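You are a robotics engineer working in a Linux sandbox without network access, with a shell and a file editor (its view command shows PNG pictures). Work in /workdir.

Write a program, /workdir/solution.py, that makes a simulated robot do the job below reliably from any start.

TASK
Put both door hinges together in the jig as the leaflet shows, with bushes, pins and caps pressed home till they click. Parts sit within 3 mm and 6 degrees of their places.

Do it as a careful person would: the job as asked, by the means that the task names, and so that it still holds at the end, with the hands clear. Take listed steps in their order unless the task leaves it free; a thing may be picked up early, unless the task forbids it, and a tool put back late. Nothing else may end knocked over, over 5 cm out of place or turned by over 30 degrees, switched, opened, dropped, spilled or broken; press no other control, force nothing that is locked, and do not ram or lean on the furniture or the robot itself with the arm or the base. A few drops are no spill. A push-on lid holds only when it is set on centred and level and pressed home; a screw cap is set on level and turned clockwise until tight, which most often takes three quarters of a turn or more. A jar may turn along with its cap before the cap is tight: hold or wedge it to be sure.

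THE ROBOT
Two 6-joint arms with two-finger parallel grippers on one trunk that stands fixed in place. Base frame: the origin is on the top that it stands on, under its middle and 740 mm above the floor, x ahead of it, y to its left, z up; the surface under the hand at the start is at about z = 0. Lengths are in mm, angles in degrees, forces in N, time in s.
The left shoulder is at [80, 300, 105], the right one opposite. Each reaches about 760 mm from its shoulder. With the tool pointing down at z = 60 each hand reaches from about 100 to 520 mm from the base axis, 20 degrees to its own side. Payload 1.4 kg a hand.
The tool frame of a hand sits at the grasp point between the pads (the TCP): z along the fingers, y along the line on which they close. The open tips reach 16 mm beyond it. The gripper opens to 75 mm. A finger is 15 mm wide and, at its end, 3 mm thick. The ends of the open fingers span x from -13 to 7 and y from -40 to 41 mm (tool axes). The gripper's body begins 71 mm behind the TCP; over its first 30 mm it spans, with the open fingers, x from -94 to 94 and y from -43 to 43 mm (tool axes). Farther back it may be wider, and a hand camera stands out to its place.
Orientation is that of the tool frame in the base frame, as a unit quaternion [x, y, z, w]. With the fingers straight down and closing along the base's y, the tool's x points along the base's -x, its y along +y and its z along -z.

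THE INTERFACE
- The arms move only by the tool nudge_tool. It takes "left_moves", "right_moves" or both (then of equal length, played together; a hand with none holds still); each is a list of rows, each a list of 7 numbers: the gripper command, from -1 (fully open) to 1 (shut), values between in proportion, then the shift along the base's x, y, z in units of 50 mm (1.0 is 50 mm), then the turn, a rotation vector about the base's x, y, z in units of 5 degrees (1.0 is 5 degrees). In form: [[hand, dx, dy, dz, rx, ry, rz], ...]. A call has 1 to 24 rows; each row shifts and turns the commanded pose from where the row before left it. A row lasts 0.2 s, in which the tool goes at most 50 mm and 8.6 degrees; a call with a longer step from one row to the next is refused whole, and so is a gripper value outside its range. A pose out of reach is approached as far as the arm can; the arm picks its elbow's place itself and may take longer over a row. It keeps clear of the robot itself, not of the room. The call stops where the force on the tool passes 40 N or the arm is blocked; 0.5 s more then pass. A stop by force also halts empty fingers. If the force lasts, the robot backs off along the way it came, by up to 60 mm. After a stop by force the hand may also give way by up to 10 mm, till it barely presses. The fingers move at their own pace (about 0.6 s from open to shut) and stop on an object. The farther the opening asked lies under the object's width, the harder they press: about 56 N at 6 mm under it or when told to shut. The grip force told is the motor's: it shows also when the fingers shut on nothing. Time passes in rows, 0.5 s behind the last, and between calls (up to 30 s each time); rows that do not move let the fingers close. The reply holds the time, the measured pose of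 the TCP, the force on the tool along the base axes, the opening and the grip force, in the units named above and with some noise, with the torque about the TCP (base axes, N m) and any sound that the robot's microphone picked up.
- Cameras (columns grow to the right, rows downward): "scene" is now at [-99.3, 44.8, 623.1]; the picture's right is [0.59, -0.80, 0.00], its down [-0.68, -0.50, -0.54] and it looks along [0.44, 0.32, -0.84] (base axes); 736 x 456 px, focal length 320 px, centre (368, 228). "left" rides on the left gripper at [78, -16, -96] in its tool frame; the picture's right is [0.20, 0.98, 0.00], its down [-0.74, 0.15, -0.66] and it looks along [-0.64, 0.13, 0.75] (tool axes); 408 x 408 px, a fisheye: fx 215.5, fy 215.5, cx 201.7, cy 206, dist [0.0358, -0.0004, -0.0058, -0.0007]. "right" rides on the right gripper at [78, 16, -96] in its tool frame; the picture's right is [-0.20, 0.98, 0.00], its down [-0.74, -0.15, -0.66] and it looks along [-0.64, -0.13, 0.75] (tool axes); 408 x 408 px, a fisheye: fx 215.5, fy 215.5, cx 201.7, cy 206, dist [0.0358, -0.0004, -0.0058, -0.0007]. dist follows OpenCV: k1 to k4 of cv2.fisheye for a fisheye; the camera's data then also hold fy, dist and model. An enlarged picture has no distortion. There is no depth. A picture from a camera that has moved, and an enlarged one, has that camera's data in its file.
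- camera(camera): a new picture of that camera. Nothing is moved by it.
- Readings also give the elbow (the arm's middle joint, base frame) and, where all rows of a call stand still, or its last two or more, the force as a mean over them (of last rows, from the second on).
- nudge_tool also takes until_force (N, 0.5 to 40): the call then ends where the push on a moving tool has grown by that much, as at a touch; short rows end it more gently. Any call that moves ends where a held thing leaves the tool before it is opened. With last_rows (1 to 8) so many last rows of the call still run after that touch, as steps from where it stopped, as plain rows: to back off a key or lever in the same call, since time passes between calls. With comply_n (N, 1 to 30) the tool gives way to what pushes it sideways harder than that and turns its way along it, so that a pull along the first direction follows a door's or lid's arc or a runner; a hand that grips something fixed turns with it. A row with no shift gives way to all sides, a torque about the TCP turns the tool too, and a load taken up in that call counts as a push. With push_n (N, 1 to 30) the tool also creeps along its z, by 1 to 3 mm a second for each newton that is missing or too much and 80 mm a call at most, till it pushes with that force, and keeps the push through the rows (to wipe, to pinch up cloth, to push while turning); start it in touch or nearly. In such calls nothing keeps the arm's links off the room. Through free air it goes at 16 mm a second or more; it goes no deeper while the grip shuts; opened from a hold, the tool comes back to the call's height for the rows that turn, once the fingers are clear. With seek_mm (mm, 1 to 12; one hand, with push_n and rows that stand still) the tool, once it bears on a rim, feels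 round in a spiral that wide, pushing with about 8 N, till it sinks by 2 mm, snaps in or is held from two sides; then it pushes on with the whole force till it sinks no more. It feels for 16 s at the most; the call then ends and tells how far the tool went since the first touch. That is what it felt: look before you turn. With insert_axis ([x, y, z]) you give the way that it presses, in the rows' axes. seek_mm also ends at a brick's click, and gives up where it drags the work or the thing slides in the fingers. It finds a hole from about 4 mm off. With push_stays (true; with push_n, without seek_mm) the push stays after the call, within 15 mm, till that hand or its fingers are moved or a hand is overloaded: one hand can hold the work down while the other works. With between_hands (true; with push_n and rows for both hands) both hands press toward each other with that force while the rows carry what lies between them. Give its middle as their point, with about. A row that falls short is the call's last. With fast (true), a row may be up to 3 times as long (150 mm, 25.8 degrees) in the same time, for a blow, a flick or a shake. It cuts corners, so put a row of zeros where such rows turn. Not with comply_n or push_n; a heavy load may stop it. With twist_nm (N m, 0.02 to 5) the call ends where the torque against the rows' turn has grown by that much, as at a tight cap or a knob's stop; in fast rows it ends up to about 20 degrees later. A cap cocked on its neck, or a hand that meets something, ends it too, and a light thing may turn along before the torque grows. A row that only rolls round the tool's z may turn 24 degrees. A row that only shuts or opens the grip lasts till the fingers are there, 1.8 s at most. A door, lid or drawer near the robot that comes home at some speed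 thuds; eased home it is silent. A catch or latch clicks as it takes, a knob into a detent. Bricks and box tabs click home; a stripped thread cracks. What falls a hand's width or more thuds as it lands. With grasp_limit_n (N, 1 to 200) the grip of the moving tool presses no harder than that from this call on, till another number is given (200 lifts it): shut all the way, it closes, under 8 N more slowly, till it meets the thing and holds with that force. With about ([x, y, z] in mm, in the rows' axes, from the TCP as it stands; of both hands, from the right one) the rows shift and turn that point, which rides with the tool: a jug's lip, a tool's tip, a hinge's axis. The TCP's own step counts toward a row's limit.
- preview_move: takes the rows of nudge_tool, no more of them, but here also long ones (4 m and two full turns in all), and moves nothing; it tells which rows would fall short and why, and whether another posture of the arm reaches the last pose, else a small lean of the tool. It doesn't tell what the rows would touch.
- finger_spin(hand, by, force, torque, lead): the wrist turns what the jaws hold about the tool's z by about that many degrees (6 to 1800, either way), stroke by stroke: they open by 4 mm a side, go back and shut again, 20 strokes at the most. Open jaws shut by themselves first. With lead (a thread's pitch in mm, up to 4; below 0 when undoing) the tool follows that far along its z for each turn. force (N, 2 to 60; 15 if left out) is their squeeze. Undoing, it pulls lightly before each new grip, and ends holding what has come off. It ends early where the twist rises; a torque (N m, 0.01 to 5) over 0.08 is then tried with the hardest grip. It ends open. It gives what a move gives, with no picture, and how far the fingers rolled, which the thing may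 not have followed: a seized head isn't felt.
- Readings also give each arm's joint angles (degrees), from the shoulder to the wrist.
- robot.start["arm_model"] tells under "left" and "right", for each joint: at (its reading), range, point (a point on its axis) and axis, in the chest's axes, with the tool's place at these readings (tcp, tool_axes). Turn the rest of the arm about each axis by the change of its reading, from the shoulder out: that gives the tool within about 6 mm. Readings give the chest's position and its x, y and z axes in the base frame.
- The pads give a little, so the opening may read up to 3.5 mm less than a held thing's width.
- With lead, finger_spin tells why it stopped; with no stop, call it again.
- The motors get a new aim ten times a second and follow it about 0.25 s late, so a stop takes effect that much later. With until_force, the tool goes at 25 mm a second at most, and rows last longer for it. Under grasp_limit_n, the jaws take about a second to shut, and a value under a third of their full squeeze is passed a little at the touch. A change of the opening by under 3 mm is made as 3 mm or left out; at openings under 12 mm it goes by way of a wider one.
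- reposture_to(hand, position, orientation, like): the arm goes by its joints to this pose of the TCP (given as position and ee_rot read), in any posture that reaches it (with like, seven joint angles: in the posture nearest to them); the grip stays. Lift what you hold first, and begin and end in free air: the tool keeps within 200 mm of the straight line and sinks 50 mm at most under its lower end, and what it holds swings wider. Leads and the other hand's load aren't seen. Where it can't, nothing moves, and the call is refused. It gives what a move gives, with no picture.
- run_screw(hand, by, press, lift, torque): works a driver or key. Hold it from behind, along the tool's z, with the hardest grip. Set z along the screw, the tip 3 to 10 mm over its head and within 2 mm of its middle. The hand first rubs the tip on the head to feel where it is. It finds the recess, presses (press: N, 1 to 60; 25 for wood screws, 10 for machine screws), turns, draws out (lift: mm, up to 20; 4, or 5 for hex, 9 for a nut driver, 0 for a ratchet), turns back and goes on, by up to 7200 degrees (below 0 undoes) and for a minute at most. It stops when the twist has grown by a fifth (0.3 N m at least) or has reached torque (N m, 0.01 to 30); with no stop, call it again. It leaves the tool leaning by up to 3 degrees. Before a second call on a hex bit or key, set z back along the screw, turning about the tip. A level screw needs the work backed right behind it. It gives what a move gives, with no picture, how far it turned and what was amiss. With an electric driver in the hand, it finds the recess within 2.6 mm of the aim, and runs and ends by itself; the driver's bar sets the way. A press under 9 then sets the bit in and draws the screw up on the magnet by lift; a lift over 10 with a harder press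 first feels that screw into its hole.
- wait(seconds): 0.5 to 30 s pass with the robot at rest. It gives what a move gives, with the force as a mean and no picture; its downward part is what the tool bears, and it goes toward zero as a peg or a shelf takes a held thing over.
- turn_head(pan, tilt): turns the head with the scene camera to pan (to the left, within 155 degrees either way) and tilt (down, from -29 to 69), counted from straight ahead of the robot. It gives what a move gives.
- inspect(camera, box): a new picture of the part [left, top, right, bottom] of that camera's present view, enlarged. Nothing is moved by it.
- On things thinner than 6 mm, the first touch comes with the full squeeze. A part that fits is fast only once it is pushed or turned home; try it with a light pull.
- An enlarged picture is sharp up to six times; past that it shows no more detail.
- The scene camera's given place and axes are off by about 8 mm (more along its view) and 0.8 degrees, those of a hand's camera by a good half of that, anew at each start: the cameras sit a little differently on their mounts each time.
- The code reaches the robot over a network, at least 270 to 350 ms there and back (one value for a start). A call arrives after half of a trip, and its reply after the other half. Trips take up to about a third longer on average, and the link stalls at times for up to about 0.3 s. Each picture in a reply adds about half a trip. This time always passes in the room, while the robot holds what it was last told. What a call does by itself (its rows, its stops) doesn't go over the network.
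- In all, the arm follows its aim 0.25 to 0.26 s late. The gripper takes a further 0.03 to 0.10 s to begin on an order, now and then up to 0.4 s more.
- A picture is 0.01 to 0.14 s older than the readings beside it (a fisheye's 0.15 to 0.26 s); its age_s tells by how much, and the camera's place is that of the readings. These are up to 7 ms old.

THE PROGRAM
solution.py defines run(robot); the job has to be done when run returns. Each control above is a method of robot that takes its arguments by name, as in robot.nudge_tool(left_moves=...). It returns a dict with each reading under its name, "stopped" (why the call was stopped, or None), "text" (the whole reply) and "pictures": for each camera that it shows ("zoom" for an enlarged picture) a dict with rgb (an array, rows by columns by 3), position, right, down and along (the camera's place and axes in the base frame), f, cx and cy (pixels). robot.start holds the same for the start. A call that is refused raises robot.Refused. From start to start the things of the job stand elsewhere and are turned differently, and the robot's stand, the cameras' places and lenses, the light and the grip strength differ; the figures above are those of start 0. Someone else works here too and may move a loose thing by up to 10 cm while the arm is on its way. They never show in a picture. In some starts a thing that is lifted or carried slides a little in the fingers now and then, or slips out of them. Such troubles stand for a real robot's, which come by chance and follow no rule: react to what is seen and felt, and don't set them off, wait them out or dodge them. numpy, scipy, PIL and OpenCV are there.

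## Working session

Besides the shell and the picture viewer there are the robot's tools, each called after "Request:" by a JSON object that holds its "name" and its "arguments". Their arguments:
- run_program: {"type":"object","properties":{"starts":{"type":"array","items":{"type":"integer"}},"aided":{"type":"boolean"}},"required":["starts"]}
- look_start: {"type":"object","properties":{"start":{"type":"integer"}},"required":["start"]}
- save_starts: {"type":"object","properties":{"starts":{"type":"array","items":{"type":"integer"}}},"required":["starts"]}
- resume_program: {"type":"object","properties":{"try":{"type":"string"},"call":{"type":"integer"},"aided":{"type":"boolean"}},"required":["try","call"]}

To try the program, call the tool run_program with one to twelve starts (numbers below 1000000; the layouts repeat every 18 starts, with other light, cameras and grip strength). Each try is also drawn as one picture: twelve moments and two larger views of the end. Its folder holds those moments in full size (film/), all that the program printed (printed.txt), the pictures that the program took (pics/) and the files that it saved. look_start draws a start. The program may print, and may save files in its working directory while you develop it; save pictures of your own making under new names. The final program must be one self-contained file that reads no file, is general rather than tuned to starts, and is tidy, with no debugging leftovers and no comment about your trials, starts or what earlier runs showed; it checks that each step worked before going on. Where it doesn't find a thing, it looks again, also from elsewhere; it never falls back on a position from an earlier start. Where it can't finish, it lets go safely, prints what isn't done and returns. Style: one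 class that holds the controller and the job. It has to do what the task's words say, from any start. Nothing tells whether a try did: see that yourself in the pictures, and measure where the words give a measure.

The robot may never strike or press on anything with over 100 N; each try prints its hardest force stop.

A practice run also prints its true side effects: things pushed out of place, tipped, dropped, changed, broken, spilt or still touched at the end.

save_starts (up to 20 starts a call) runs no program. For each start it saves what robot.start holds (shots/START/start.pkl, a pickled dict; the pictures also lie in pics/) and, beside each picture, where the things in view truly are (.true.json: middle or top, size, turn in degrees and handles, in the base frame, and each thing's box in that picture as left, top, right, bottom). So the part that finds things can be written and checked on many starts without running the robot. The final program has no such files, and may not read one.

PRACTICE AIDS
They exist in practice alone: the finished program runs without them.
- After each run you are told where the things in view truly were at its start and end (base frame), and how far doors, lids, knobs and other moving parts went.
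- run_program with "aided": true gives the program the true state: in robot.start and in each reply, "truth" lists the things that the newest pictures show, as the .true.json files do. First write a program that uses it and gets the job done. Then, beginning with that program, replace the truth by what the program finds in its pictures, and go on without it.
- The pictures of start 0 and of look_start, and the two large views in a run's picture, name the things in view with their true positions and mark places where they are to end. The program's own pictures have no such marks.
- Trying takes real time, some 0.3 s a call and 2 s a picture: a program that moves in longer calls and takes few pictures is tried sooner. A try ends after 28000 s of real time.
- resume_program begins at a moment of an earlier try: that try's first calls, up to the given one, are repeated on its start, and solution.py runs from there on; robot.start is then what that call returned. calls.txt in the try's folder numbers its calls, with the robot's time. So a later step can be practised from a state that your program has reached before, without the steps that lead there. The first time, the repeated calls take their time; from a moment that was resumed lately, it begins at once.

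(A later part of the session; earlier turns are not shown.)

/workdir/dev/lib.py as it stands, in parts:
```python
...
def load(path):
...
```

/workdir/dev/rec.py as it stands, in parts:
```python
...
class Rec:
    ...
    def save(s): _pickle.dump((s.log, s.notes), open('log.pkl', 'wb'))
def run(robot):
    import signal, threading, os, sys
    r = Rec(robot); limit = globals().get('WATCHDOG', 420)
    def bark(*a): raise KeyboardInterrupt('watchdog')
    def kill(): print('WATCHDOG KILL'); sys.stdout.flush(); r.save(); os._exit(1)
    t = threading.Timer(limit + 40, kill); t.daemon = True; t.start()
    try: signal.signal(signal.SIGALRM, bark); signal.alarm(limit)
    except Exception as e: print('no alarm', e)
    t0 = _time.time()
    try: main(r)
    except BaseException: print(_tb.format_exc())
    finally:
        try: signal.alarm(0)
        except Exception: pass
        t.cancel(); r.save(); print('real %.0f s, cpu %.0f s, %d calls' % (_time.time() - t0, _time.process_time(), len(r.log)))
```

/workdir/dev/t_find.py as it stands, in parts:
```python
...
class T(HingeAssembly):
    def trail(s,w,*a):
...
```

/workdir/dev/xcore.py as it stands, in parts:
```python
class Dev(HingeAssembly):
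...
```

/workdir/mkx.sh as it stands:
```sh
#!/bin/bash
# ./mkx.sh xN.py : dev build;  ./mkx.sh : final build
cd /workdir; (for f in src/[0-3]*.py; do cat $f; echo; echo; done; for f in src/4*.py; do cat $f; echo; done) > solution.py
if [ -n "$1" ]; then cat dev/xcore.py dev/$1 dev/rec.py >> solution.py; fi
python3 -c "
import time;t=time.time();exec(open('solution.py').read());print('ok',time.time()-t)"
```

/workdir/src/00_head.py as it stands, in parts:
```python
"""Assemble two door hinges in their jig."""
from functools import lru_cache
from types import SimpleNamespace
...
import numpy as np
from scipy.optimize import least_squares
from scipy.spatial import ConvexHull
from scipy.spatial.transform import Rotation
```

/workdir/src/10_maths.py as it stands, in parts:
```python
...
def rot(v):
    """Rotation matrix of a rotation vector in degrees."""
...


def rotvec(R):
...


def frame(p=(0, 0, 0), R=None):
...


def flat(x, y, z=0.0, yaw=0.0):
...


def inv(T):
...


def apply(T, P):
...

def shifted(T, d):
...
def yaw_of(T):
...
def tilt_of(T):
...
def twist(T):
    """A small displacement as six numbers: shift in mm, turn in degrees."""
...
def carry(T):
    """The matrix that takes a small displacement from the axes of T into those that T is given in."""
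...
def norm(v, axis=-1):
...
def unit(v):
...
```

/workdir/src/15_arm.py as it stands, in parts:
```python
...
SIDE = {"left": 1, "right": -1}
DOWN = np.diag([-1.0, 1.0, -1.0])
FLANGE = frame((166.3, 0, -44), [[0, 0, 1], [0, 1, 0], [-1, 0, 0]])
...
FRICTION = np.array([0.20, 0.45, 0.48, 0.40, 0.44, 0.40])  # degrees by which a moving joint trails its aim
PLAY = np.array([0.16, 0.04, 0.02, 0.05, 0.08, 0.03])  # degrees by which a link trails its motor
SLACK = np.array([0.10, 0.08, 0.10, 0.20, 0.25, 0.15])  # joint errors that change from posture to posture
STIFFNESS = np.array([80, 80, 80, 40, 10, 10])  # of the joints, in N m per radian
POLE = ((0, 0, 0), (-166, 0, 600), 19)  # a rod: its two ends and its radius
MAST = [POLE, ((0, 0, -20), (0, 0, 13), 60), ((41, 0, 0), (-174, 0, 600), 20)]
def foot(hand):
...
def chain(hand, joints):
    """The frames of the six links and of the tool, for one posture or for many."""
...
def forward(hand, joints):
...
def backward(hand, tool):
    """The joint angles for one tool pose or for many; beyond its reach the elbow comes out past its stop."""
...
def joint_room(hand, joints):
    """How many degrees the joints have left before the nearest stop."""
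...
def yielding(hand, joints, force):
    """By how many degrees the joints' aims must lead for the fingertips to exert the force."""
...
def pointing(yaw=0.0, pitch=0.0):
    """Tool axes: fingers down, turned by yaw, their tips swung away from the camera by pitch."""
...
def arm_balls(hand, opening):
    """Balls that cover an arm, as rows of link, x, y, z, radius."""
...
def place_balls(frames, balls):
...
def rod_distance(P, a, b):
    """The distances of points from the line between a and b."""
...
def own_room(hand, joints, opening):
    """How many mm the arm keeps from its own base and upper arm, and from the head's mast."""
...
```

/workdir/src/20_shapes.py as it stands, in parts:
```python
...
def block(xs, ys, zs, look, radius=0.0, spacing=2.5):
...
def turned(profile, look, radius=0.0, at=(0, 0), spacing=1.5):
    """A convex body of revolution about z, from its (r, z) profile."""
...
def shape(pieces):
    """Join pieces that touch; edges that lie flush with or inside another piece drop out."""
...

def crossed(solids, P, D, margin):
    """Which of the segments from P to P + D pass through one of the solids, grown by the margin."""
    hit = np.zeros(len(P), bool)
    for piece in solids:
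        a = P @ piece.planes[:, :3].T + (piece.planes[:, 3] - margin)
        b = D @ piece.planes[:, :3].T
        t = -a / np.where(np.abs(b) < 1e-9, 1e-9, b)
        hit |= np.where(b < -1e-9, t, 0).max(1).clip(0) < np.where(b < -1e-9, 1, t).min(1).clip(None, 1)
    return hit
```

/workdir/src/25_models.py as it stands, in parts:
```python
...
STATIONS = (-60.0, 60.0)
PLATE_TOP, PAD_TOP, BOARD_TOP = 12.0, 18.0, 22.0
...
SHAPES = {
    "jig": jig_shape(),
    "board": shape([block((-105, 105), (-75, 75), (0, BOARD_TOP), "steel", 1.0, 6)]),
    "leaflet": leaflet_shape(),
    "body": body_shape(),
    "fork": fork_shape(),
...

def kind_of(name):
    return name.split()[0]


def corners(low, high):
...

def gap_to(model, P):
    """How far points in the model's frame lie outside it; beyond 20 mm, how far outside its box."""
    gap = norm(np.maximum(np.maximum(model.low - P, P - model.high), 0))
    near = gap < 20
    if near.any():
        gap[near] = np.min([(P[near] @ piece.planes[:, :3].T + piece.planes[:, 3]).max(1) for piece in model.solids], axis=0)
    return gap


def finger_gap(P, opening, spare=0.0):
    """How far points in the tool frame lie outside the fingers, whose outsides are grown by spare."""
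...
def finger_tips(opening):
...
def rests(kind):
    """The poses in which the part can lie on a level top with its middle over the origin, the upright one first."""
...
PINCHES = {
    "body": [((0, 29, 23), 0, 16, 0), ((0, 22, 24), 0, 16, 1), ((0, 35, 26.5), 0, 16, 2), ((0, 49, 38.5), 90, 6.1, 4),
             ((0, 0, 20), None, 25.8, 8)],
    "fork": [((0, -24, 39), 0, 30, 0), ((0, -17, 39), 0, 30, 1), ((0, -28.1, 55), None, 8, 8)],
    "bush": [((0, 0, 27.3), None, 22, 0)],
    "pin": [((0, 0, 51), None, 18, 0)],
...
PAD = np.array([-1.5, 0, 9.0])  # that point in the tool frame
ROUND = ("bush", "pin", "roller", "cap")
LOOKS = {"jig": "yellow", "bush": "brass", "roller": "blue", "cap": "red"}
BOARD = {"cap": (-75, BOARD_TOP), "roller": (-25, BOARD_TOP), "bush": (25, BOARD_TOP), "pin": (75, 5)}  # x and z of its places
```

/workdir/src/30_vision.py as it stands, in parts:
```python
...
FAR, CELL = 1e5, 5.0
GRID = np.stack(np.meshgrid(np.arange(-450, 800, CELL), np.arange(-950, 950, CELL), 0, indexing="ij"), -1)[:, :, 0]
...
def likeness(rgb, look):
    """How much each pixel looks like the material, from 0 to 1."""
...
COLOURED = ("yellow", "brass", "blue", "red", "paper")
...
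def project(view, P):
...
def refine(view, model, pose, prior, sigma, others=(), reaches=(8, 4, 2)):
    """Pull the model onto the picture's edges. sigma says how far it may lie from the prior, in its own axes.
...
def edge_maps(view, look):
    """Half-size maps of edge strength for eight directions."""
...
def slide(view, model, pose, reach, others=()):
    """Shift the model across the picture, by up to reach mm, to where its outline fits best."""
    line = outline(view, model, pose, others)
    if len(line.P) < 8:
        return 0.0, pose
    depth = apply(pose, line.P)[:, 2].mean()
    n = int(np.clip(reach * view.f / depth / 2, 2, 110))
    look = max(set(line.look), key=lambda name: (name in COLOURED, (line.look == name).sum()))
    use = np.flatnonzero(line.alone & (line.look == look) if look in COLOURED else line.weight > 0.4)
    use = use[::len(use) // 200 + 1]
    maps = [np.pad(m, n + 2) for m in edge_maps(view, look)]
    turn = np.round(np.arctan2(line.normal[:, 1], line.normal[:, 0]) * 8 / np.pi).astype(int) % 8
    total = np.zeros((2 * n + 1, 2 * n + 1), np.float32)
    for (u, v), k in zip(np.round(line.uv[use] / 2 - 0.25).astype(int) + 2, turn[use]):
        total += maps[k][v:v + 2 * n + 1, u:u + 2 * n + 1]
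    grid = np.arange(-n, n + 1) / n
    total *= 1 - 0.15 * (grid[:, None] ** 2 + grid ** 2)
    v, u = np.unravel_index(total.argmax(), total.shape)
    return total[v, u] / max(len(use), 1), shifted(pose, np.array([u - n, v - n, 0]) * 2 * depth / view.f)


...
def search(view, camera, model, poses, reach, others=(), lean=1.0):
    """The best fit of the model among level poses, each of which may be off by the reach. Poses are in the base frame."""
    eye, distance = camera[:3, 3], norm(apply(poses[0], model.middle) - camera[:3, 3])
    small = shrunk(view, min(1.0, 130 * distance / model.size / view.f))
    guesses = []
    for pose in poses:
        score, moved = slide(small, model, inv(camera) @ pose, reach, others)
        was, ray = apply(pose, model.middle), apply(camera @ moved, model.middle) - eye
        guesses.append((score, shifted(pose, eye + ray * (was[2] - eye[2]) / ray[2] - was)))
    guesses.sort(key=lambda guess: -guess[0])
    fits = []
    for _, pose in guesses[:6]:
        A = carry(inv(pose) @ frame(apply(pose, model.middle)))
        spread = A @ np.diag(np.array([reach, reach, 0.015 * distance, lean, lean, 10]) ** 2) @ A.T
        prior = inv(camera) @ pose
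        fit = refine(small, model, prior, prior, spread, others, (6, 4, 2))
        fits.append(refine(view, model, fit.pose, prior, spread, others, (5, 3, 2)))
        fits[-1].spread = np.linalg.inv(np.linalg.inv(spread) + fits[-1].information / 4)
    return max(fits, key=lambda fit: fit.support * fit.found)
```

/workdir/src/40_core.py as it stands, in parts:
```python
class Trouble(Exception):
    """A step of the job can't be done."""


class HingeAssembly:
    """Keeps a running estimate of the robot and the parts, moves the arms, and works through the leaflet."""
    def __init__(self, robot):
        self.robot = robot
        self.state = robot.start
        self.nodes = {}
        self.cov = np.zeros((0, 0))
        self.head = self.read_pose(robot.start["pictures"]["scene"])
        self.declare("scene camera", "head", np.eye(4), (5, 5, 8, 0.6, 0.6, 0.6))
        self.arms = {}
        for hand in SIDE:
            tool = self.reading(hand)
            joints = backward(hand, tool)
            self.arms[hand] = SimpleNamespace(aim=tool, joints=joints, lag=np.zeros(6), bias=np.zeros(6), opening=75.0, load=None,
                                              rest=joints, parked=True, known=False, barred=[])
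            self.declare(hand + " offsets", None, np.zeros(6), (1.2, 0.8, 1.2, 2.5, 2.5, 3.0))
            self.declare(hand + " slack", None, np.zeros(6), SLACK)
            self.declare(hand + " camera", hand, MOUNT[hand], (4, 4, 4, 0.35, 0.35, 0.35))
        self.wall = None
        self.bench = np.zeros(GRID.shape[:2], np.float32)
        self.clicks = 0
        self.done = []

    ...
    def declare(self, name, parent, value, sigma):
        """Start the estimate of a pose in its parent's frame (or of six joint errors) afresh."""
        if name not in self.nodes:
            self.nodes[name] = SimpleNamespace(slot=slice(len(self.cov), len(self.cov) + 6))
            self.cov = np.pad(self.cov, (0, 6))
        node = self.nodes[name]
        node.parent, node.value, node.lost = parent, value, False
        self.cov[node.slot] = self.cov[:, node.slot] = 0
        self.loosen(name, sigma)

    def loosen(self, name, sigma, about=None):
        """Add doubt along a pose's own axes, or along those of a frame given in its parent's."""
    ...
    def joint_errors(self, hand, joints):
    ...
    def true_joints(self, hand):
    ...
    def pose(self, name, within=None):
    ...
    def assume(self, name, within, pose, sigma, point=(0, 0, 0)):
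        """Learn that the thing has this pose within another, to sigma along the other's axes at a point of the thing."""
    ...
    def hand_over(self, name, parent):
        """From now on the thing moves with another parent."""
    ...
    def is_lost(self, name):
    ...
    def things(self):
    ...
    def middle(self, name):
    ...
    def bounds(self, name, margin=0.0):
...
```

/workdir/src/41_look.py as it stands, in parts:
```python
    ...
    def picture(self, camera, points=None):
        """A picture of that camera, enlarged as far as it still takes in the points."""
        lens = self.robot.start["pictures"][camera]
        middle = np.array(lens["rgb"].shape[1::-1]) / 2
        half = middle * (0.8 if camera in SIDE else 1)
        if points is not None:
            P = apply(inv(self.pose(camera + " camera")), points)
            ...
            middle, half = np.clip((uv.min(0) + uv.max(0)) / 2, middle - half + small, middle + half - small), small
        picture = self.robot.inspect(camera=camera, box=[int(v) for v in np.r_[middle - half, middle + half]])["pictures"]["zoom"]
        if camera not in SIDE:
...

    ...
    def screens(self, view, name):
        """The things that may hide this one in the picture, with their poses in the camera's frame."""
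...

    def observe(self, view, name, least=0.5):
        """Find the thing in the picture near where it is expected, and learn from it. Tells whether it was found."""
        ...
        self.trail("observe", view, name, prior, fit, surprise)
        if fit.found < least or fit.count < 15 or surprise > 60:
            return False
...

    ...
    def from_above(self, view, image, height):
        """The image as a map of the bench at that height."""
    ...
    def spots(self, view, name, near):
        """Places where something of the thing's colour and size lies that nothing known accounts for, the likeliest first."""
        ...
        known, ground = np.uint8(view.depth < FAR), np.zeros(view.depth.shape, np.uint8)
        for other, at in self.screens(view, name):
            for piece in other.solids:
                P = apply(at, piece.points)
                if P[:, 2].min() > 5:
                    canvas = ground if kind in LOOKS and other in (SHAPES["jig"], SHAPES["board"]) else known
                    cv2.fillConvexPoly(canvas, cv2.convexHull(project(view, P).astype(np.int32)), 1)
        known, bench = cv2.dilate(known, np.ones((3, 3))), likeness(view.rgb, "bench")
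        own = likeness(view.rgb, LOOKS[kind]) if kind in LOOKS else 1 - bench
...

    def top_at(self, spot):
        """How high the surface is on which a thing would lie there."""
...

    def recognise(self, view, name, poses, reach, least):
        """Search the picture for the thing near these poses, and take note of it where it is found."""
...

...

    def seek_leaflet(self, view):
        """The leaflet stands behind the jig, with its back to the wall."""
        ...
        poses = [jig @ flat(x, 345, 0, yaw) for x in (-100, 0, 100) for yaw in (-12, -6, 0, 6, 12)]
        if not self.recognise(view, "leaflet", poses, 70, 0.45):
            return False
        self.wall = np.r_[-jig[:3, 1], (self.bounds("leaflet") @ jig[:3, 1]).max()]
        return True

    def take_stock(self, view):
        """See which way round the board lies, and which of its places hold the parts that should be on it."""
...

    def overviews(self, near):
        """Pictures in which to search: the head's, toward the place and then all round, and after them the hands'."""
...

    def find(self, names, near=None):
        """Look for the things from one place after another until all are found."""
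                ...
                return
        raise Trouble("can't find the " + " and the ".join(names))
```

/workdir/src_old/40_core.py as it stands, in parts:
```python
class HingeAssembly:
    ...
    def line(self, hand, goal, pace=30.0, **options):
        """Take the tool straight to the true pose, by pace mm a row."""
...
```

```bash
cd /workdir; python3 - <<'EOF'
p='src/30_vision.py'; s=open(p).read()
a=s.index('    look = max(set(line.look)'); b=s.index('    grid = np.arange(-n')
s=s[:a]+'''    use = np.flatnonzero(line.alone | ((line.weight > 0.4) & ~np.isin(line.look, COLOURED)))
    use = use[::len(use) // 200 + 1]
    looks = np.where(line.alone, line.look, "any")[use]
    maps = {look: [np.pad(m, n + 2) for m in edge_maps(view, look)] for look in set(looks)}
    turn = np.round(np.arctan2(line.normal[:, 1], line.normal[:, 0]) * 8 / np.pi).astype(int) % 8
    total = np.zeros((2 * n + 1, 2 * n + 1), np.float32)
    for (u, v), k, look in zip(np.round(line.uv[use] / 2 - 0.25).astype(int) + 2, turn[use], looks):
        total += maps[look][k][v:v + 2 * n + 1, u:u + 2 * n + 1]
'''+s[b:]
s=s.replace("return total[v, u] / max(len(use), 1), shifted","return total[v, u] / (len(use) + 20), shifted")
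s=s.replace('''        fits[-1].spread = np.linalg.inv(np.linalg.inv(spread) + fits[-1].information / 4)
''','')
open(p,'w').write(s)

p='src/20_shapes.py'; s=open(p).read()
s=s.replace('''def crossed(''','''def group(base, others):
    """One shape of a base and of other shapes that stand at given places on it."""
    members = [(base, np.zeros(3))] + others
    joined = {key: np.concatenate([getattr(model, key) for model, _ in members])
              for key in ("T", "A", "B", "radius", "hole", "sharp", "inner", "look")}
    solids = [SimpleNamespace(planes=piece.planes - np.outer(piece.planes[:, :3] @ place, (0, 0, 0, 1)), look=piece.look)
              for model, place in members for piece in model.solids]
    return SimpleNamespace(**{**vars(base), **joined, "solids": solids, "P": np.vstack([model.P + place for model, place in members])})


def crossed(''')
open(p,'w').write(s)

p='src/25_models.py'; s=open(p).read()
s=s.replace('''def kind_of(''','''FEET = shape([turned([(58, 0), (58, 14)], "steel", spacing=20)]
             + [block((22, 98), (y - 102, y + 102), (0, 3), "steel", 0, 50) for y in (-300, 300)]
             + [turned([(44, 0), (44, 70)], "dark", at=(60, y), spacing=20) for y in (-300, 300)])


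def kind_of(''')
open(p,'w').write(s)

p='src/41_look.py'; s=open(p).read()
s=s.replace('''        for other, at in self.screens(view, name):
            for piece in other.solids:
                P = apply(at, piece.points)
                if P[:, 2].min() > 5:
                    canvas = ground if kind in LOOKS and other in (SHAPES["jig"], SHAPES["board"]) else known
                    cv2.fillConvexPoly(canvas, cv2.convexHull(project(view, P).astype(np.int32)), 1)
''','''        for other, at in self.screens(view, name) + [(FEET, inv(self.pose(view.camera)))]:
            canvas = ground if kind in LOOKS and any(other is top for top in (SHAPES["jig"], SHAPES["board"], FEET)) else known
            for piece in other.solids:
                P = apply(at, np.vstack([piece.points, piece.edges[:, :3]]))
                if (P[:, 2] > 20).sum() > 2:
                    cv2.fillConvexPoly(canvas, cv2.convexHull(project(view, P[P[:, 2] > 20]).astype(np.int32)), 1)
''')
a=s.index('    def recognise'); b=s.index('    def seek_leaflet')
s=s[:a]+'''    def recognise(self, view, name, model, poses, reach, least):
        """Search the picture for the thing near these poses, and take note of it where it is found."""
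        fit = search(view, self.pose(view.camera), model, poses, reach, self.screens(view, name))
        self.trail("observe", view, name, fit.pose, fit, -1)
        if fit.found < least + 0.1 * (fit.count < 0.18 * len(model.P)) or fit.count < 40:
            return False
        ray = inv(fit.pose)[:3, 3] - model.middle
        self.declare(name, view.camera, fit.pose, np.zeros(6))
        self.loosen(name, np.diag([4, 4, 4, 9, 9, 9]) + np.outer(*[np.r_[0.04 * ray, 0, 0, 0]] * 2), fit.pose @ frame(model.middle))
        self.hand_over(name, None)
        at = self.pose(name)
        rest = max(poses, key=lambda pose: pose[2, :3] @ at[2, :3])
        level = flat(0, 0, 0, yaw_of(at @ inv(rest))) @ rest
        level[:2, 3] += (apply(at, model.middle) - apply(level, model.middle))[:2]
        self.assume(name, None, level, (FAR, FAR, 0.2, 0.1, 0.1, FAR), model.middle)
        return True

    def seek(self, view, name, near, tried):
        """Take a closer look at the places in the picture where the thing may be. Tells whether it was found."""
        kind, model = kind_of(name), self.model(name)
        if kind == "leaflet":
            return self.seek_leaflet(view)
        if kind == "board":
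            model = group(model, [(self.model(part), place) for part, place in self.stock().items()])
        fresh = [spot for spot in self.spots(view, name, near) if all(norm(spot - other) > 25 for other in tried.setdefault(kind, []))]
        for spot in fresh[:4]:
            tried[kind].append(spot)
            close = self.picture(view.source, spot + corners(*np.outer((-0.62, 0.62), (1, 1, 0.3)) * (model.size + 20)))
            floor = self.top_at(spot) if kind in PINCHES else 0.0
            poses = [flat(*spot[:2], floor, yaw) @ rests(kind)[0] for yaw in range(0, 360, 10)]
            if self.recognise(close, name, model, poses, 0.3 * model.size, 0.56):
                if kind == "board":
                    self.take_stock(close)
                return True
        return False

'''+s[b:]
s=s.replace('self.recognise(view, "leaflet", poses, 70, 0.45)','self.recognise(view, "leaflet", SHAPES["leaflet"], poses, 70, 0.5)')
a=s.index('    def take_stock'); b=s.index('    def overviews')
s=s[:a]+'''    def stock(self):
        """The parts that should be on the board, with their places."""
        places = {f"{kind} {i}": np.array([x, y, z]) for kind, (x, z) in BOARD.items() for i, y in enumerate((-40, 40))}
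        return {name: self.nodes[name].value[:3, 3] if name in self.nodes else place for name, place in places.items()
                if name not in self.nodes or self.nodes[name].parent == "board"}

    def take_stock(self, view):
        """Put the parts that should be on the board at those of their places that are seen to hold one."""
        board, stock = self.pose("board", view.camera), self.stock()
        for kind, (x, z) in BOARD.items():
            places = [frame((x, y, z)) for y in (-40, 40)]
            fits = [refine(view, SHAPES[kind], board @ at, board @ at, (3, 3, 2, 1, 1, 1), [(SHAPES["board"], board)]) for at in places]
            order = np.argsort([-fit.found if fit.count > 10 else -0.5 for fit in fits])
            for name, k in zip((name for name in stock if kind_of(name) == kind), order):
                self.declare(name, "board", places[k], (2, 2, 0.3, 0.5, 0.5, 0.01))

'''+s[b:]
open(p,'w').write(s)
p='dev/rec.py'; s=open(p).read()
s=s.replace("    t0 = _time.time()\n","    t0 = _time.time(); real_out = sys.stdout; sys.stdout = open('log.txt', 'w', buffering=1)\n")
s=s.replace("except BaseException: print(_tb.format_exc())","except BaseException: print('!!', _tb.format_exc()); print(_tb.format_exc()[-600:], file=real_out)")
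s=s.replace("t.cancel(); r.save(); print(","t.cancel(); r.save(); sys.stdout.close(); sys.stdout = real_out; print(''.join(l[:160] for l in open('log.txt') if l.startswith('!!'))[-900:], end=''); print(")
open(p,'w').write(s)
EOF
cat > dev/x4.py <<'EOF'

WATCHDOG=200
def main(robot):
    d=Dev(robot)
    try: d.find(['jig','leaflet','board','fork 0','fork 1','body 0','body 1'])
    except Trouble as e: print('!! TROUBLE',e)
    for n in d.things():
        if d.nodes[n].parent is None: print('RESULT',n,d.middle(n),'%.0f'%yaw_of(d.pose(n)))
    import pickle; pickle.dump({n:d.pose(n) for n in d.things()},open('res.pkl','wb'))
EOF
cat > dev/c_find.py <<'EOF'
from lib import *
import re
L=pickle.load(open('/workdir/dev/layouts.pkl','rb'))
for d in sorted(glob.glob(f'/workdir/runs/{sys.argv[1]}_*')):
    s=int(d.split('start')[1]); R=pickle.load(open(d+'/res.pkl','rb')); out=[]
    for n,T in R.items():
        k=kind_of(n); full={'body':'body leaf','fork':'forked door leaf','board':'hinge parts board','leaflet':'leaflet','jig':'jig'}.get(k)
        c=apply(T,SHAPES[k].middle*(k!='leaflet')); C=[(t['centre'],t['yaw']) for t in L[s%18]['things'] if t['name']==full]+([(L[s%18]['jig'],L[s%18]['jig'][2])] if k=='jig' else [])
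        if C: b=min(C,key=lambda t:norm(np.array(t[0][:2])-c[:2])); out.append('%s %.0f/%.0f'%(k,norm(np.array(b[0][:2])-c[:2]),(yaw_of(T)-b[1]+180)%360-180))
    t=open(d+'/log.txt').read(); F=[(m[0],float(m[1]),int(m[2])) for m in re.findall(r'see (\w+).*found ([\d.]+) n +(\d+)',t)]
    print(s,' '.join(out),'| pics',len(F),'edge',[f for f in F if .45<f[1]<.68])
EOF
cd dev; python3 t_find.py 0 8 11 | cut -c1-200; cd ..; ./mkx.sh x4.py
```

```text
0 10s jig 0.54/960 | jig 0.12/639 | board 0.19/851 | board 0.57/750 | board 0.14/491 | board 0.09/1022 | fork 0 0.09/353 | fork 0 0.45/432 | fork 0 0.44/424 | fork 0 0.17/426 | fork 1 0.17/336 | fork 
8 8s jig 0.75/1175 | leaflet 0.91/127 | board 0.73/850 | fork 0 0.71/394 | fork 1 0.17/408 | fork 1 0.66/361 | body 0 0.41/150 | body 0 0.26/228 | body 0 0.45/173 | body 0 0.27/269 | body 1 0.51/331 |
11 11s jig 0.72/1209 | leaflet 0.67/216 | board 0.30/187 | board 0.24/656 | board 0.09/1001 | board 0.56/771 | fork 0 0.45/431 | fork 0 0.52/441 | fork 0 0.19/266 | fork 0 0.22/302 | fork 1 0.31/382 |
ok 0.8041172027587891
```

```bash
cd /workdir; cat > src/42_move.py <<'EOF'
    # ---------------------------------------------------------------- moving
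    def reading(self, hand):
        return frame(self.state[hand + "_position"], Rotation.from_quat(self.state[hand + "_ee_rot"]).as_matrix())

    def ask(self, control, **arguments):
        """Work a control. Note the sounds and readings, and what the joints' motion does to their play and their errors."""
        reply = getattr(self.robot, control)(**arguments)
        self.clicks += any(word in str(reply.get("heard")) for word in ("snap", "click"))
        if "left_position" not in reply:
            return reply
        self.state = reply
        for hand, arm in self.arms.items():
            joints = backward(hand, self.reading(hand))
            moved = joints - arm.joints
            arm.joints, arm.lag = joints, np.clip(arm.lag + moved * (np.abs(moved) > 0.1), -PLAY, PLAY)
            slack = self.nodes[hand + " slack"]
            keep = np.exp(-(np.abs(moved).clip(0.1, 1.5) - 0.1) / 4 - (np.abs(moved).max().clip(0.1) - 0.1) / 40)
            slack.value = slack.value * keep
            self.cov[slack.slot] *= keep[:, None]
            self.cov[:, slack.slot] *= keep
            self.loosen(hand + " slack", SLACK * np.sqrt(1 - keep ** 2))
        return reply

    def send(self, hand, aims):
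        """Play the aims as rows, and complain if they were cut short or the load is gone."""
        arm, rows = self.arms[hand], []
        for aim in aims:
            shift, turn = aim[:3, 3] - arm.aim[:3, 3], rotvec(aim @ inv(arm.aim))
            count = int(max(norm(shift) / 49, norm(turn) / 8.4)) + 1
            rows += [[float(v) for v in np.r_[1 - arm.opening / 37.5, shift / 50 / count, turn / 5 / count]]] * count
            arm.aim = aim
        for first in range(0, len(rows), 24):
            reply = self.ask("nudge_tool", **{hand + "_moves": rows[first:first + 24]})
            short = next((f"{key} {value}" for key, value in reply.items() if "reach" in key), None)
            if reply["stopped"] or short:
                arm.aim = self.reading(hand)
            if arm.load and reply[hand + "_gripper_width"] < arm.width - 4:
                name = self.let_go(hand, None)
                self.nodes[name].lost = self.nodes[name].upset = True
                raise RuntimeError(f"the {name} slipped out")
            if reply["stopped"] or short:
                arm.barred += [self.true_joints(hand)] * bool(short)
                raise RuntimeError(f"the {hand} arm was stopped: {reply['stopped'] or short}")

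    def follow(self, hand, postures, push=None):
        """Go through the true joint postures, aiming ahead of each by what friction, play and the load take away.

        With push, a force, the tool may touch something and is to exert that force at the end."""
        arm, last, aims = self.arms[hand], self.true_joints(hand), []
        errors, lag = self.joint_errors(hand, postures[-1]), arm.lag
        weight = WEIGHTS.get(kind_of(arm.load), 0) if arm.load else 0
        for k, posture in enumerate(postures):
            way = np.clip((posture - last) / 0.08, -1, 1)
            lag = np.clip(lag + 2 * PLAY * way, -PLAY, PLAY)
            force = Z * weight + (0 if push is None else np.multiply(push, (k + 1) / len(postures)))
            aims.append(forward(hand, posture - errors + lag + arm.bias + FRICTION * way + yielding(hand, posture, force)))
            last = posture
        self.send(hand, aims)
        if push is None:
            arm.bias = np.clip(arm.bias + 0.3 * np.clip(last - errors + lag - arm.joints, -0.6, 0.6) * (np.abs(way) > 0.7), -0.6, 0.6)

    def line(self, hand, goal, pace=12.0, push=None):
        """Take the tool straight to the true pose, by pace mm a row."""
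        start = self.pose(hand)
        shift, turn = goal[:3, 3] - start[:3, 3], rotvec(goal @ inv(start))
        count = int(max(norm(shift) / pace, norm(turn) / 3)) + 1
        postures = backward(hand, np.array([frame(start[:3, 3] + shift * t, rot(turn * t) @ start[:3, :3])
                                            for t in np.arange(1, count + 1) / count]))
        if joint_room(hand, postures - self.joint_errors(hand, postures[-1])).min() < -0.5:
            raise RuntimeError(f"the {hand} arm doesn't reach")
        self.follow(hand, postures, push)

    def settle(self, hand, goal, tolerance, pace=5.0):
        """Go to the pose, and again while the readings say that the tool is off it sideways by more than the tolerance."""
        for _ in range(4):
            self.line(hand, goal, pace)
            miss = self.pose(hand)[:3, 3] - goal[:3, 3]
            self.trail("settle", miss)
            if norm(miss[:2]) < tolerance and abs(miss[2]) < 1.2:
                return

    def go(self, hand, goal):
        """Take the tool to the true pose on a clear path, slowing down at the end."""
        postures, last = [], self.true_joints(hand)
        for stop in self.path(hand, backward(hand, goal)):
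            a, b = forward(hand, last), forward(hand, stop)
            count = int(max(np.abs(stop - last).max() / 7, norm(a[:3, 3] - b[:3, 3]) / 36, norm(rotvec(b @ inv(a))) / 7)) + 1
            postures += [last + (stop - last) * t for t in np.arange(1, count + 1) / count]
            postures.insert(-1, stop + 0.25 * (last - stop) / count)
            last = stop
        self.follow(hand, postures)

    def lift(self, hand, by):
        """Raise the tool by that much, or by as much of it as the arm's joints allow."""
        goals = np.array([shifted(self.pose(hand), Z * by * share) for share in (1, 0.75, 0.5, 0.25, 0)])
        postures = backward(hand, goals)
        room = joint_room(hand, postures - self.joint_errors(hand, postures[-1]))
        self.line(hand, goals[np.argmax(room >= min(1, room[-1]))], 10)

    def grip(self, hand, opening):
        self.arms[hand].opening = float(np.clip(opening, 0, 75))
        self.send(hand, [self.arms[hand].aim])

    def let_go(self, hand, parent):
        """Note that the hand's load now rests on the parent."""
        name, self.arms[hand].load = self.arms[hand].load, None
        self.hand_over(name, parent)
        return name
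EOF
cat > src/43_plan.py <<'EOF'
    # -------------------------------------------------------------- planning
    def room(self, hand, postures, opening, other=None, skip=None):
        """For each true posture, in mm: the room to the robot itself, the room to the things, and the height of the lowest point.

        other is the posture of the other arm, at rest if left out. With skip, that thing and the load don't count."""
        arm, far = self.arms[hand], OTHER[hand]
        read = postures - self.joint_errors(hand, arm.joints)
        own = np.min([own_room(hand, read, opening) - 5, own_room(hand, postures, opening) + 2, 4 * (joint_room(hand, read) - 1.5)]
                     + [4 * (norm((postures - barred) * JOINT_WEIGHT) - 4) for barred in arm.barred], axis=0)
        frames, balls, far_balls = chain(hand, postures), arm_balls(hand, opening), arm_balls(far, 75)
        P = place_balls(frames, balls)
        between = cdist(P.reshape(-1, 3), place_balls(chain(far, self.arms[far].rest if other is None else other), far_balls))
        own = np.minimum(own, ((between - far_balls[:, 4]).min(1).reshape(len(P), -1) - balls[:, 4]).min(1) - 20)
        own = np.minimum(own, (P @ self.wall[:3] + self.wall[3] - balls[:, 4]).min(1) - 15)
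        big = balls[(balls[:, 0] > 1) & ((balls[:, 0] < 6) | (balls[:, 3] < -50))]
        balls = [finger_tips(opening), big + [0, 0, 0, 0, 5]]
        if arm.load and not skip:
            points = apply(self.pose(arm.load, hand), self.model(arm.load).dots[::3])
            balls.append(np.c_[np.full(len(points), 6), points, np.zeros(len(points))])
            P = place_balls(frames, balls[-1])
            rods = MAST + [(foot(hand) * [1, 1, 0], foot(hand) - 35 * Z, 34)]
            gaps = [rod_distance(P, a, b) - r for a, b, r in rods] + [norm(P - frames[1][:, None, :3, 3]) - 42]
            own = np.minimum(own, np.min(gaps, axis=(0, 2)) - 4)
        balls = np.vstack(balls)
        P, radius, tools = place_balls(frames, balls), balls[:, 4], frames[-1]
        height = (P[..., 2] - radius).min(1)
        things = height.copy()
        for name in set(self.things()) - {skip, arm.load}:
            model, at = self.model(name), self.pose(name)
            k = np.flatnonzero(gap_to(model, apply(inv(at), tools[:, :3, 3]), 0) < (600 if name == "leaflet" else 150))
            if len(k):
                gap = (gap_to(model, apply(inv(at), P[k]), 40) - radius).min(1) - 12 * (name == "leaflet")
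                dots = apply(at, model.dots)
                dots = dots[(dots[:, 2] > height[k].min() - 12) & (cdist(dots, tools[k, :3, 3]).min(1) < 100)]
                if len(dots):
                    local = np.float32(dots - tools[k, None, :3, 3]) @ np.float32(tools[k, :3, :3])
                    gap = np.minimum(gap, finger_gap(local, opening).min(1))
                things[k] = np.minimum(things[k], gap)
        return np.c_[own, things, height]

    def path(self, hand, goal):
        """Postures through which the arm gets to the goal posture, above the parts and clear of everything."""
        start, other = self.true_joints(hand), self.true_joints(OTHER[hand])
        opening = max(self.arms[hand].opening, self.state[hand + "_gripper_width"])
        ends = forward(hand, np.array([start, goal]))

        def spare(postures):
            return self.room(hand, postures, opening, other) - (0, 10, FLOOR)

        at_ends = spare(np.array([start, goal])).clip(None, 0) - 1
        if at_ends[1, 0] < -8 or at_ends[1, 1] < -13:
            raise RuntimeError(f"the {hand} arm has no room there")

        def free(a, b):
            postures = a + (b - a) * np.linspace(0, 1, int(np.abs(b - a).max() / 2.5) + 2)[:, None]
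            away = norm(forward(hand, postures)[:, None, :2, 3] - ends[:, :2, 3])[..., None]
            return (spare(postures) > (at_ends + away * (0.1, 0.1, 0.5) - (0, 0, 3)).min(1).clip(None, 0)).all()

        if free(start, goal):
            return [goal]
        rng = np.random.default_rng(0)
        mixed = start + (goal - start) * rng.uniform(-0.1, 1.1, (600, 6))
        vias = backward(hand, np.array([frame(foot(hand) * [1, 1, 0] + rot(Z * turn) @ (rng.uniform(130, 480), 0, rng.uniform(95, 240)),
                                              pointing(turn, rng.uniform(-10, 45))) for turn in mixed[:, 0]]))
        vias[:, 5] = mixed[:, 5]
        vias = np.vstack([backward(hand, np.array([shifted(T, Z * z) for T in ends for z in (15, 30, 50, 75)])), vias])
        vias = vias[(spare(vias) > 0).all(1)]
        out, back = ([via for via in vias[np.argsort(norm((vias - end) * JOINT_WEIGHT))[:40]] if free(end, via)][:8] for end in (start, goal))
        pairs = sorted(((a, b) for a in out for b in back), key=lambda pair: norm(np.diff([start, *pair, goal], axis=0) * JOINT_WEIGHT).sum())
        for a, b in pairs[:30]:
            if free(a, b):
                return [a, goal] if free(a, goal) else [b, goal] if free(start, b) else [a, b, goal]
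        for via in vias[np.argsort(norm((vias - (start + goal) / 2) * JOINT_WEIGHT))[:80]]:
            a, b = (next((v for v in near[:4] if free(v, via)), None) for near in (out, back))
            if a is not None and b is not None:
                return [a, via, b, goal]
        self.arms[hand].barred.append(goal)
        raise RuntimeError(f"the {hand} arm finds no path")

    def costs(self, hand, tools, opening, skip=None):
        """What each run of tool poses costs: more near limits and things, and infinite where the arm can't go."""
        postures = backward(hand, tools)
        ease = joint_room(hand, postures).min(1)
        own, things, opening = np.zeros(len(tools)), np.zeros(len(tools)), np.broadcast_to(opening, len(tools))
        for width in set(opening[ease > 0]):
            k = np.flatnonzero((opening == width) & (ease > 0))
            own[k], things[k], _ = self.room(hand, postures[k].reshape(-1, 6), width, skip=skip).reshape(len(k), -1, 3).min(1).T
        cost = 6 / (things.clip(0.1) + 0.5) + 40 / (own.clip(0) + 4) + 20 / (ease.clip(0) + 3) + np.abs(postures[:, 0, 5]) / 150
        return np.where((own > 0) & (things > 0.7), cost, np.inf)

    def grip_costs(self, hand, name, grips, way, spare):
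        """What it costs to hold the part with each grip through the way's poses, with the fingers open by spare."""
        return self.costs(hand, np.array(way) @ grips.pose[:, None], grips.width + spare, name)

    @staticmethod
    def best_carry(grips, costs_from, costs_to):
        """The cheapest hand and grip for a carry. A round part may arrive turned about its axis."""
        best = SimpleNamespace(cost=np.inf)
        for hand in costs_from:
            arrival = np.full(grips.family.max() + 1, np.inf)
            np.minimum.at(arrival, grips.family, costs_to[hand])
            total = costs_from[hand] + grips.dislike + arrival[grips.family]
            if total.min() < best.cost:
                k = total.argmin()
                best = SimpleNamespace(cost=total[k], hand=hand, grip=grips.pose[k], width=grips.width[k])
        return best

    def way_up(self, name, pose):
        """The poses of a part as it is lifted off a place or lowered onto it."""
        return [pose, shifted(pose, Z * max(40, FLOOR + 10 - apply(pose, self.model(name).middle)[2] - 12))]

    def way_in(self, name):
        """The poses of a part on the way to its seat, the last one first."""
        step = STEPS[kind_of(name)]
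        return [self.seat(name) @ frame((0, y, z)) for y, z in (step.stops[-1] - np.array([0, step.give]), (step.stops[0][0], step.hover))]

    def relay(self, name, grips, costs_from):
        """A free place on the bench where the part can be put down and then be taken on to its seat, and the carry to it."""
        every, rng = grips_of(kind_of(name), True), np.random.default_rng(len(self.cov) + int(self.state["clock"]))
        to_seat = {hand: self.grip_costs(hand, name, every, self.way_in(name), 7) for hand in SIDE}
        free = cv2.erode(np.uint8(self.bench > 0.5), np.ones((21, 21))) > 0
        for other in set(self.things()) - {name}:
            free &= gap_to(self.model(other), apply(inv(self.pose(other)), GRID + 5 * Z), 0) > 65
        spots = GRID[free]
        spots = spots[np.argsort(norm(spots - self.middle("jig")) * rng.uniform(1, 3, len(spots)))]
        lies = [rest for rest in rests(kind_of(name)) if kind_of(name) != "pin" or rest[2, 2] < 0.9]
        tilt, best = tilt_of(self.pose(name)), SimpleNamespace(cost=np.inf)
        for k, spot in enumerate(spots[:1500:10]):
            rest = lies[0 if k % 2 or tilt < 20 else rng.integers(len(lies))]
            place = flat(*spot[:2], 0, rng.uniform(0, 360)) @ rest
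            way = self.way_up(name, place)
            carry_to = self.best_carry(grips, costs_from, {hand: self.grip_costs(hand, name, grips, way, 10) for hand in costs_from})
            if carry_to.cost < best.cost:
                onward = self.best_carry(every, {hand: self.grip_costs(hand, name, every, way, 14) for hand in SIDE}, to_seat)
                carry_to.cost += min(onward.cost, 1000 if tilt_of(place) < tilt - 45 else np.inf)
                carry_to.place = place
                best = min(best, carry_to, key=lambda option: option.cost)
            if best.cost < 20 + k:
                break
        if best.cost == np.inf:
            raise RuntimeError(f"no way to take the {name} to its seat")
        return best

    def stances(self, point, heights):
        """Tool poses above a point from which the hand's camera sees it."""
        return np.array([frame(np.r_[point[:2], z], pointing(yaw, pitch)) for z in heights
                         for pitch in (-15, 0, 15, 30) for yaw in range(0, 360, 20)])

    def choose_rest(self, hand):
        """Find the posture in which the arm is least in the way of the work."""
        arm, far = self.arms[hand], foot(OTHER[hand])
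        tools = np.array([frame(foot(hand) * [1, 1, 0] + rot(Z * turn) @ (r, 0, z), pointing(turn, pitch))
                          for r, z, pitch in ((200, 150, 0), (300, 150, 10), (400, 150, 25)) for turn in range(-150, 151, 10)])
        postures = np.vstack([self.true_joints(hand), backward(hand, tools)])
        balls = arm_balls(hand, 40)
        P = place_balls(chain(hand, postures), balls)
        work = [self.middle(name) for name in self.things() if name != "leaflet" and norm(self.middle(name) - far) < 720]
        rods = [rod for p in work for rod in ((p, p + 250 * Z), (p + 250 * Z, far + 250 * Z))]
        cost = sum(np.exp(-(rod_distance(P, a, b) - balls[:, 4]) / 50).sum(1) for a, b in rods)
        cost = cost + norm((postures - postures[0]) * JOINT_WEIGHT) / 100
        clear = self.room(hand, postures, 75, self.true_joints(OTHER[hand]))[:, :2].min(1) > 25
        best = np.argmin(cost + 1000 * ~clear)
        arm.rest, arm.parked = postures[best], best == 0
EOF
cat > src/44_job.py <<'EOF'
    # --------------------------------------------------------------- the job
    def park(self, hand):
        arm = self.arms[hand]
        if not arm.parked:
            self.go(hand, forward(hand, arm.rest))
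            arm.parked = True

    def take_turn(self, hand):
        """Clear the other arm away. A hand's first turn begins with looks at its fingers and at the jig, which show its errors."""
        self.park(OTHER[hand])
        arm, self.active = self.arms[hand], hand
        arm.parked = False
        if arm.known:
            return
        arm.known, arm.opening = True, 40.0
        tools = np.vstack([self.stances(apply(self.pose("jig"), (x, 20, 0)), (125,)) for x in (-60, 0, 60)])
        costs, postures = self.costs(hand, tools[:, None], 40), backward(hand, tools)
        for visit in range(3):
            if costs.min() < np.inf:
                self.go(hand, tools[costs.argmin()])
            if visit == 0:
                self.grip(hand, 40)
                self.look(hand, [hand], 10)
            if costs.min() < np.inf:
                self.observe(self.picture(hand, apply(self.pose("jig"), corners((-100, -55, 12), (100, 80, 35)))), "jig")
                costs += 12 * np.exp(-(norm(postures - postures[costs.argmin()]) / 70) ** 2)

    def host(self, name):
        """The thing that takes the part."""
        host = STEPS[kind_of(name)].host
        return host if host == "jig" else f"{host} {name.split()[1]}"

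    def seat(self, name):
        """Where the part belongs, level and facing the way the jig does."""
        place = STEPS[kind_of(name)].seat + X * STATIONS[int(name.split()[1])] * (self.host(name) == "jig")
        return frame(apply(self.pose(self.host(name)), place), self.pose("jig")[:3, :3])

    def off_seat(self, name):
        """How far the part is from its seat, along the jig's axes, and by what angle."""
        off = inv(self.seat(name)) @ self.pose(name)
        return off[:3, 3], tilt_of(off) if kind_of(name) in ROUND else norm(rotvec(off))

    def is_placed(self, name):
        """Whether the part sits in its seat, or over it where it has yet to be pressed."""
        shift, angle = self.off_seat(name)
        return norm(shift[:2]) < 2.2 and -2 < shift[2] < 2 + STEPS[kind_of(name)].proud and angle < 5

    def lose(self, name):
        """The thing isn't where it was expected. For a part on the board, the board is doubted first."""
        node = self.nodes[name]
        node.misses += 1
        if node.parent == "board" and node.misses <= 2:
            self.nodes["board"].lost = True
        else:
            self.hand_over(name, None)
            node.lost, node.upset = True, node.upset or node.misses > 2
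        raise RuntimeError(f"the {name} isn't where it was")

    def find_again(self, name):
        name = "board" if self.nodes[name].parent == "board" else name
        self.find([name], self.middle(name))

    def pick(self, name):
        """Choose a hand and a grip that serve for the seat as well, and take the part up."""
        kind, pose = kind_of(name), self.pose(name)
        for steep in (False, True):
            grips = grips_of(kind, steep)
            here = {hand: self.grip_costs(hand, name, grips, self.way_up(name, pose), 14) for hand in SIDE}
            plan = self.best_carry(grips, here, {hand: self.grip_costs(hand, name, grips, self.way_in(name), 7) for hand in SIDE})
            if plan.cost < 40:
                break
        if plan.cost == np.inf:
            plan = self.relay(name, grips, here)
        hand, arm = plan.hand, self.arms[plan.hand]
        self.trail("pick", name, hand, plan.cost, plan.width, rotvec(plan.grip @ DOWN4))
        if not arm.known:
            return self.take_turn(hand)
        self.take_turn(hand)
        arm.opening = plan.width + 14
        self.go(hand, self.way_up(name, self.pose(name))[1] @ plan.grip)
        self.loosen(name, (1, 1, 0.2, 0.3, 0.3, 1))
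        if not self.look(hand, [name], 22):
            self.lose(name)
        if self.room(hand, backward(hand, self.pose(name) @ plan.grip)[None], arm.opening, skip=name).min() < -3:
            raise RuntimeError(f"no room to take the {name} that way")
        self.line(hand, shifted(self.pose(name) @ plan.grip, 17 * Z), 15)
        if not self.look(hand, [name, hand]):
            self.lose(name)
        self.settle(hand, self.pose(name) @ plan.grip, 1.2)
        self.grip(hand, 0)
        arm.width = self.state[hand + "_gripper_width"]
        self.trail("gripped", arm.width, twist(plan.grip @ self.pose(name, hand)))
        if not -4 < arm.width - plan.width < 2:
            self.grip(hand, max(arm.width, plan.width) + 12)
            self.loosen(name, (5, 5, 1, 2, 2, 8))
            raise RuntimeError(f"the grip on the {name} failed")
        self.take_hold(hand, name, plan.grip)
        self.line(hand, shifted(self.pose(hand), 22 * Z), 6)
        self.lift(hand, max(20, FLOOR - self.bounds(name)[:, 2].min()))

    def take_hold(self, hand, name, grip):
        """Note that the part is in the hand: the pads have centred it between them and squared it up."""
        self.arms[hand].load = name
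        self.hand_over(name, hand)
        square = FAR if kind_of(name) in ROUND else 0.3
        self.loosen(name, (0.5, 5, 0.4, 5, 1, 5 * (square < 1)), frame(PAD))
        self.assume(name, hand, inv(grip), (FAR, 0.25, FAR, 0.6, FAR, square), apply(grip, PAD))

    def watch_load(self, view, hand, name):
        """Observe the part in the hand, allowing for its having slid between the pads."""
        for doubt in (0.15, 3, 7):
            self.loosen(name, doubt * np.array([1, 0.03, 1, 0.1, 3, 0.1]), frame(PAD))
            if self.observe(view, name, gate=25):
                return True
        return False

    def watch_seat(self, hand, name):
        """Look at the held part and at what is to take it."""
        around = apply(self.seat(name), corners((-25, -25, 0), (25, 25, STEPS[kind_of(name)].entry)))
        view = self.picture(hand, np.vstack([self.bounds(name, 4), around]))
        host = self.host(name)
        seen = [self.observe(view, thing) for thing in dict.fromkeys(("jig", host))]
        if not self.watch_load(view, hand, name) or not seen[-1]:
            self.trail("!! unseen", name, seen)
        self.trail("off seat", *self.off_seat(name), "in hand", twist(self.pose(name, hand) @ DOWN4))

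    def deliver(self, hand, name):
        """Take the held part to its seat or, where this grip doesn't allow that, to a place where it can be taken anew."""
        self.watch_load(self.picture(hand, self.bounds(name, 10)), hand, name)
        turns = np.array([flat(0, 0, 0, yaw) for yaw in range(0, 360 if kind_of(name) in ROUND else 1, 10)])
        count = np.ones(len(turns))
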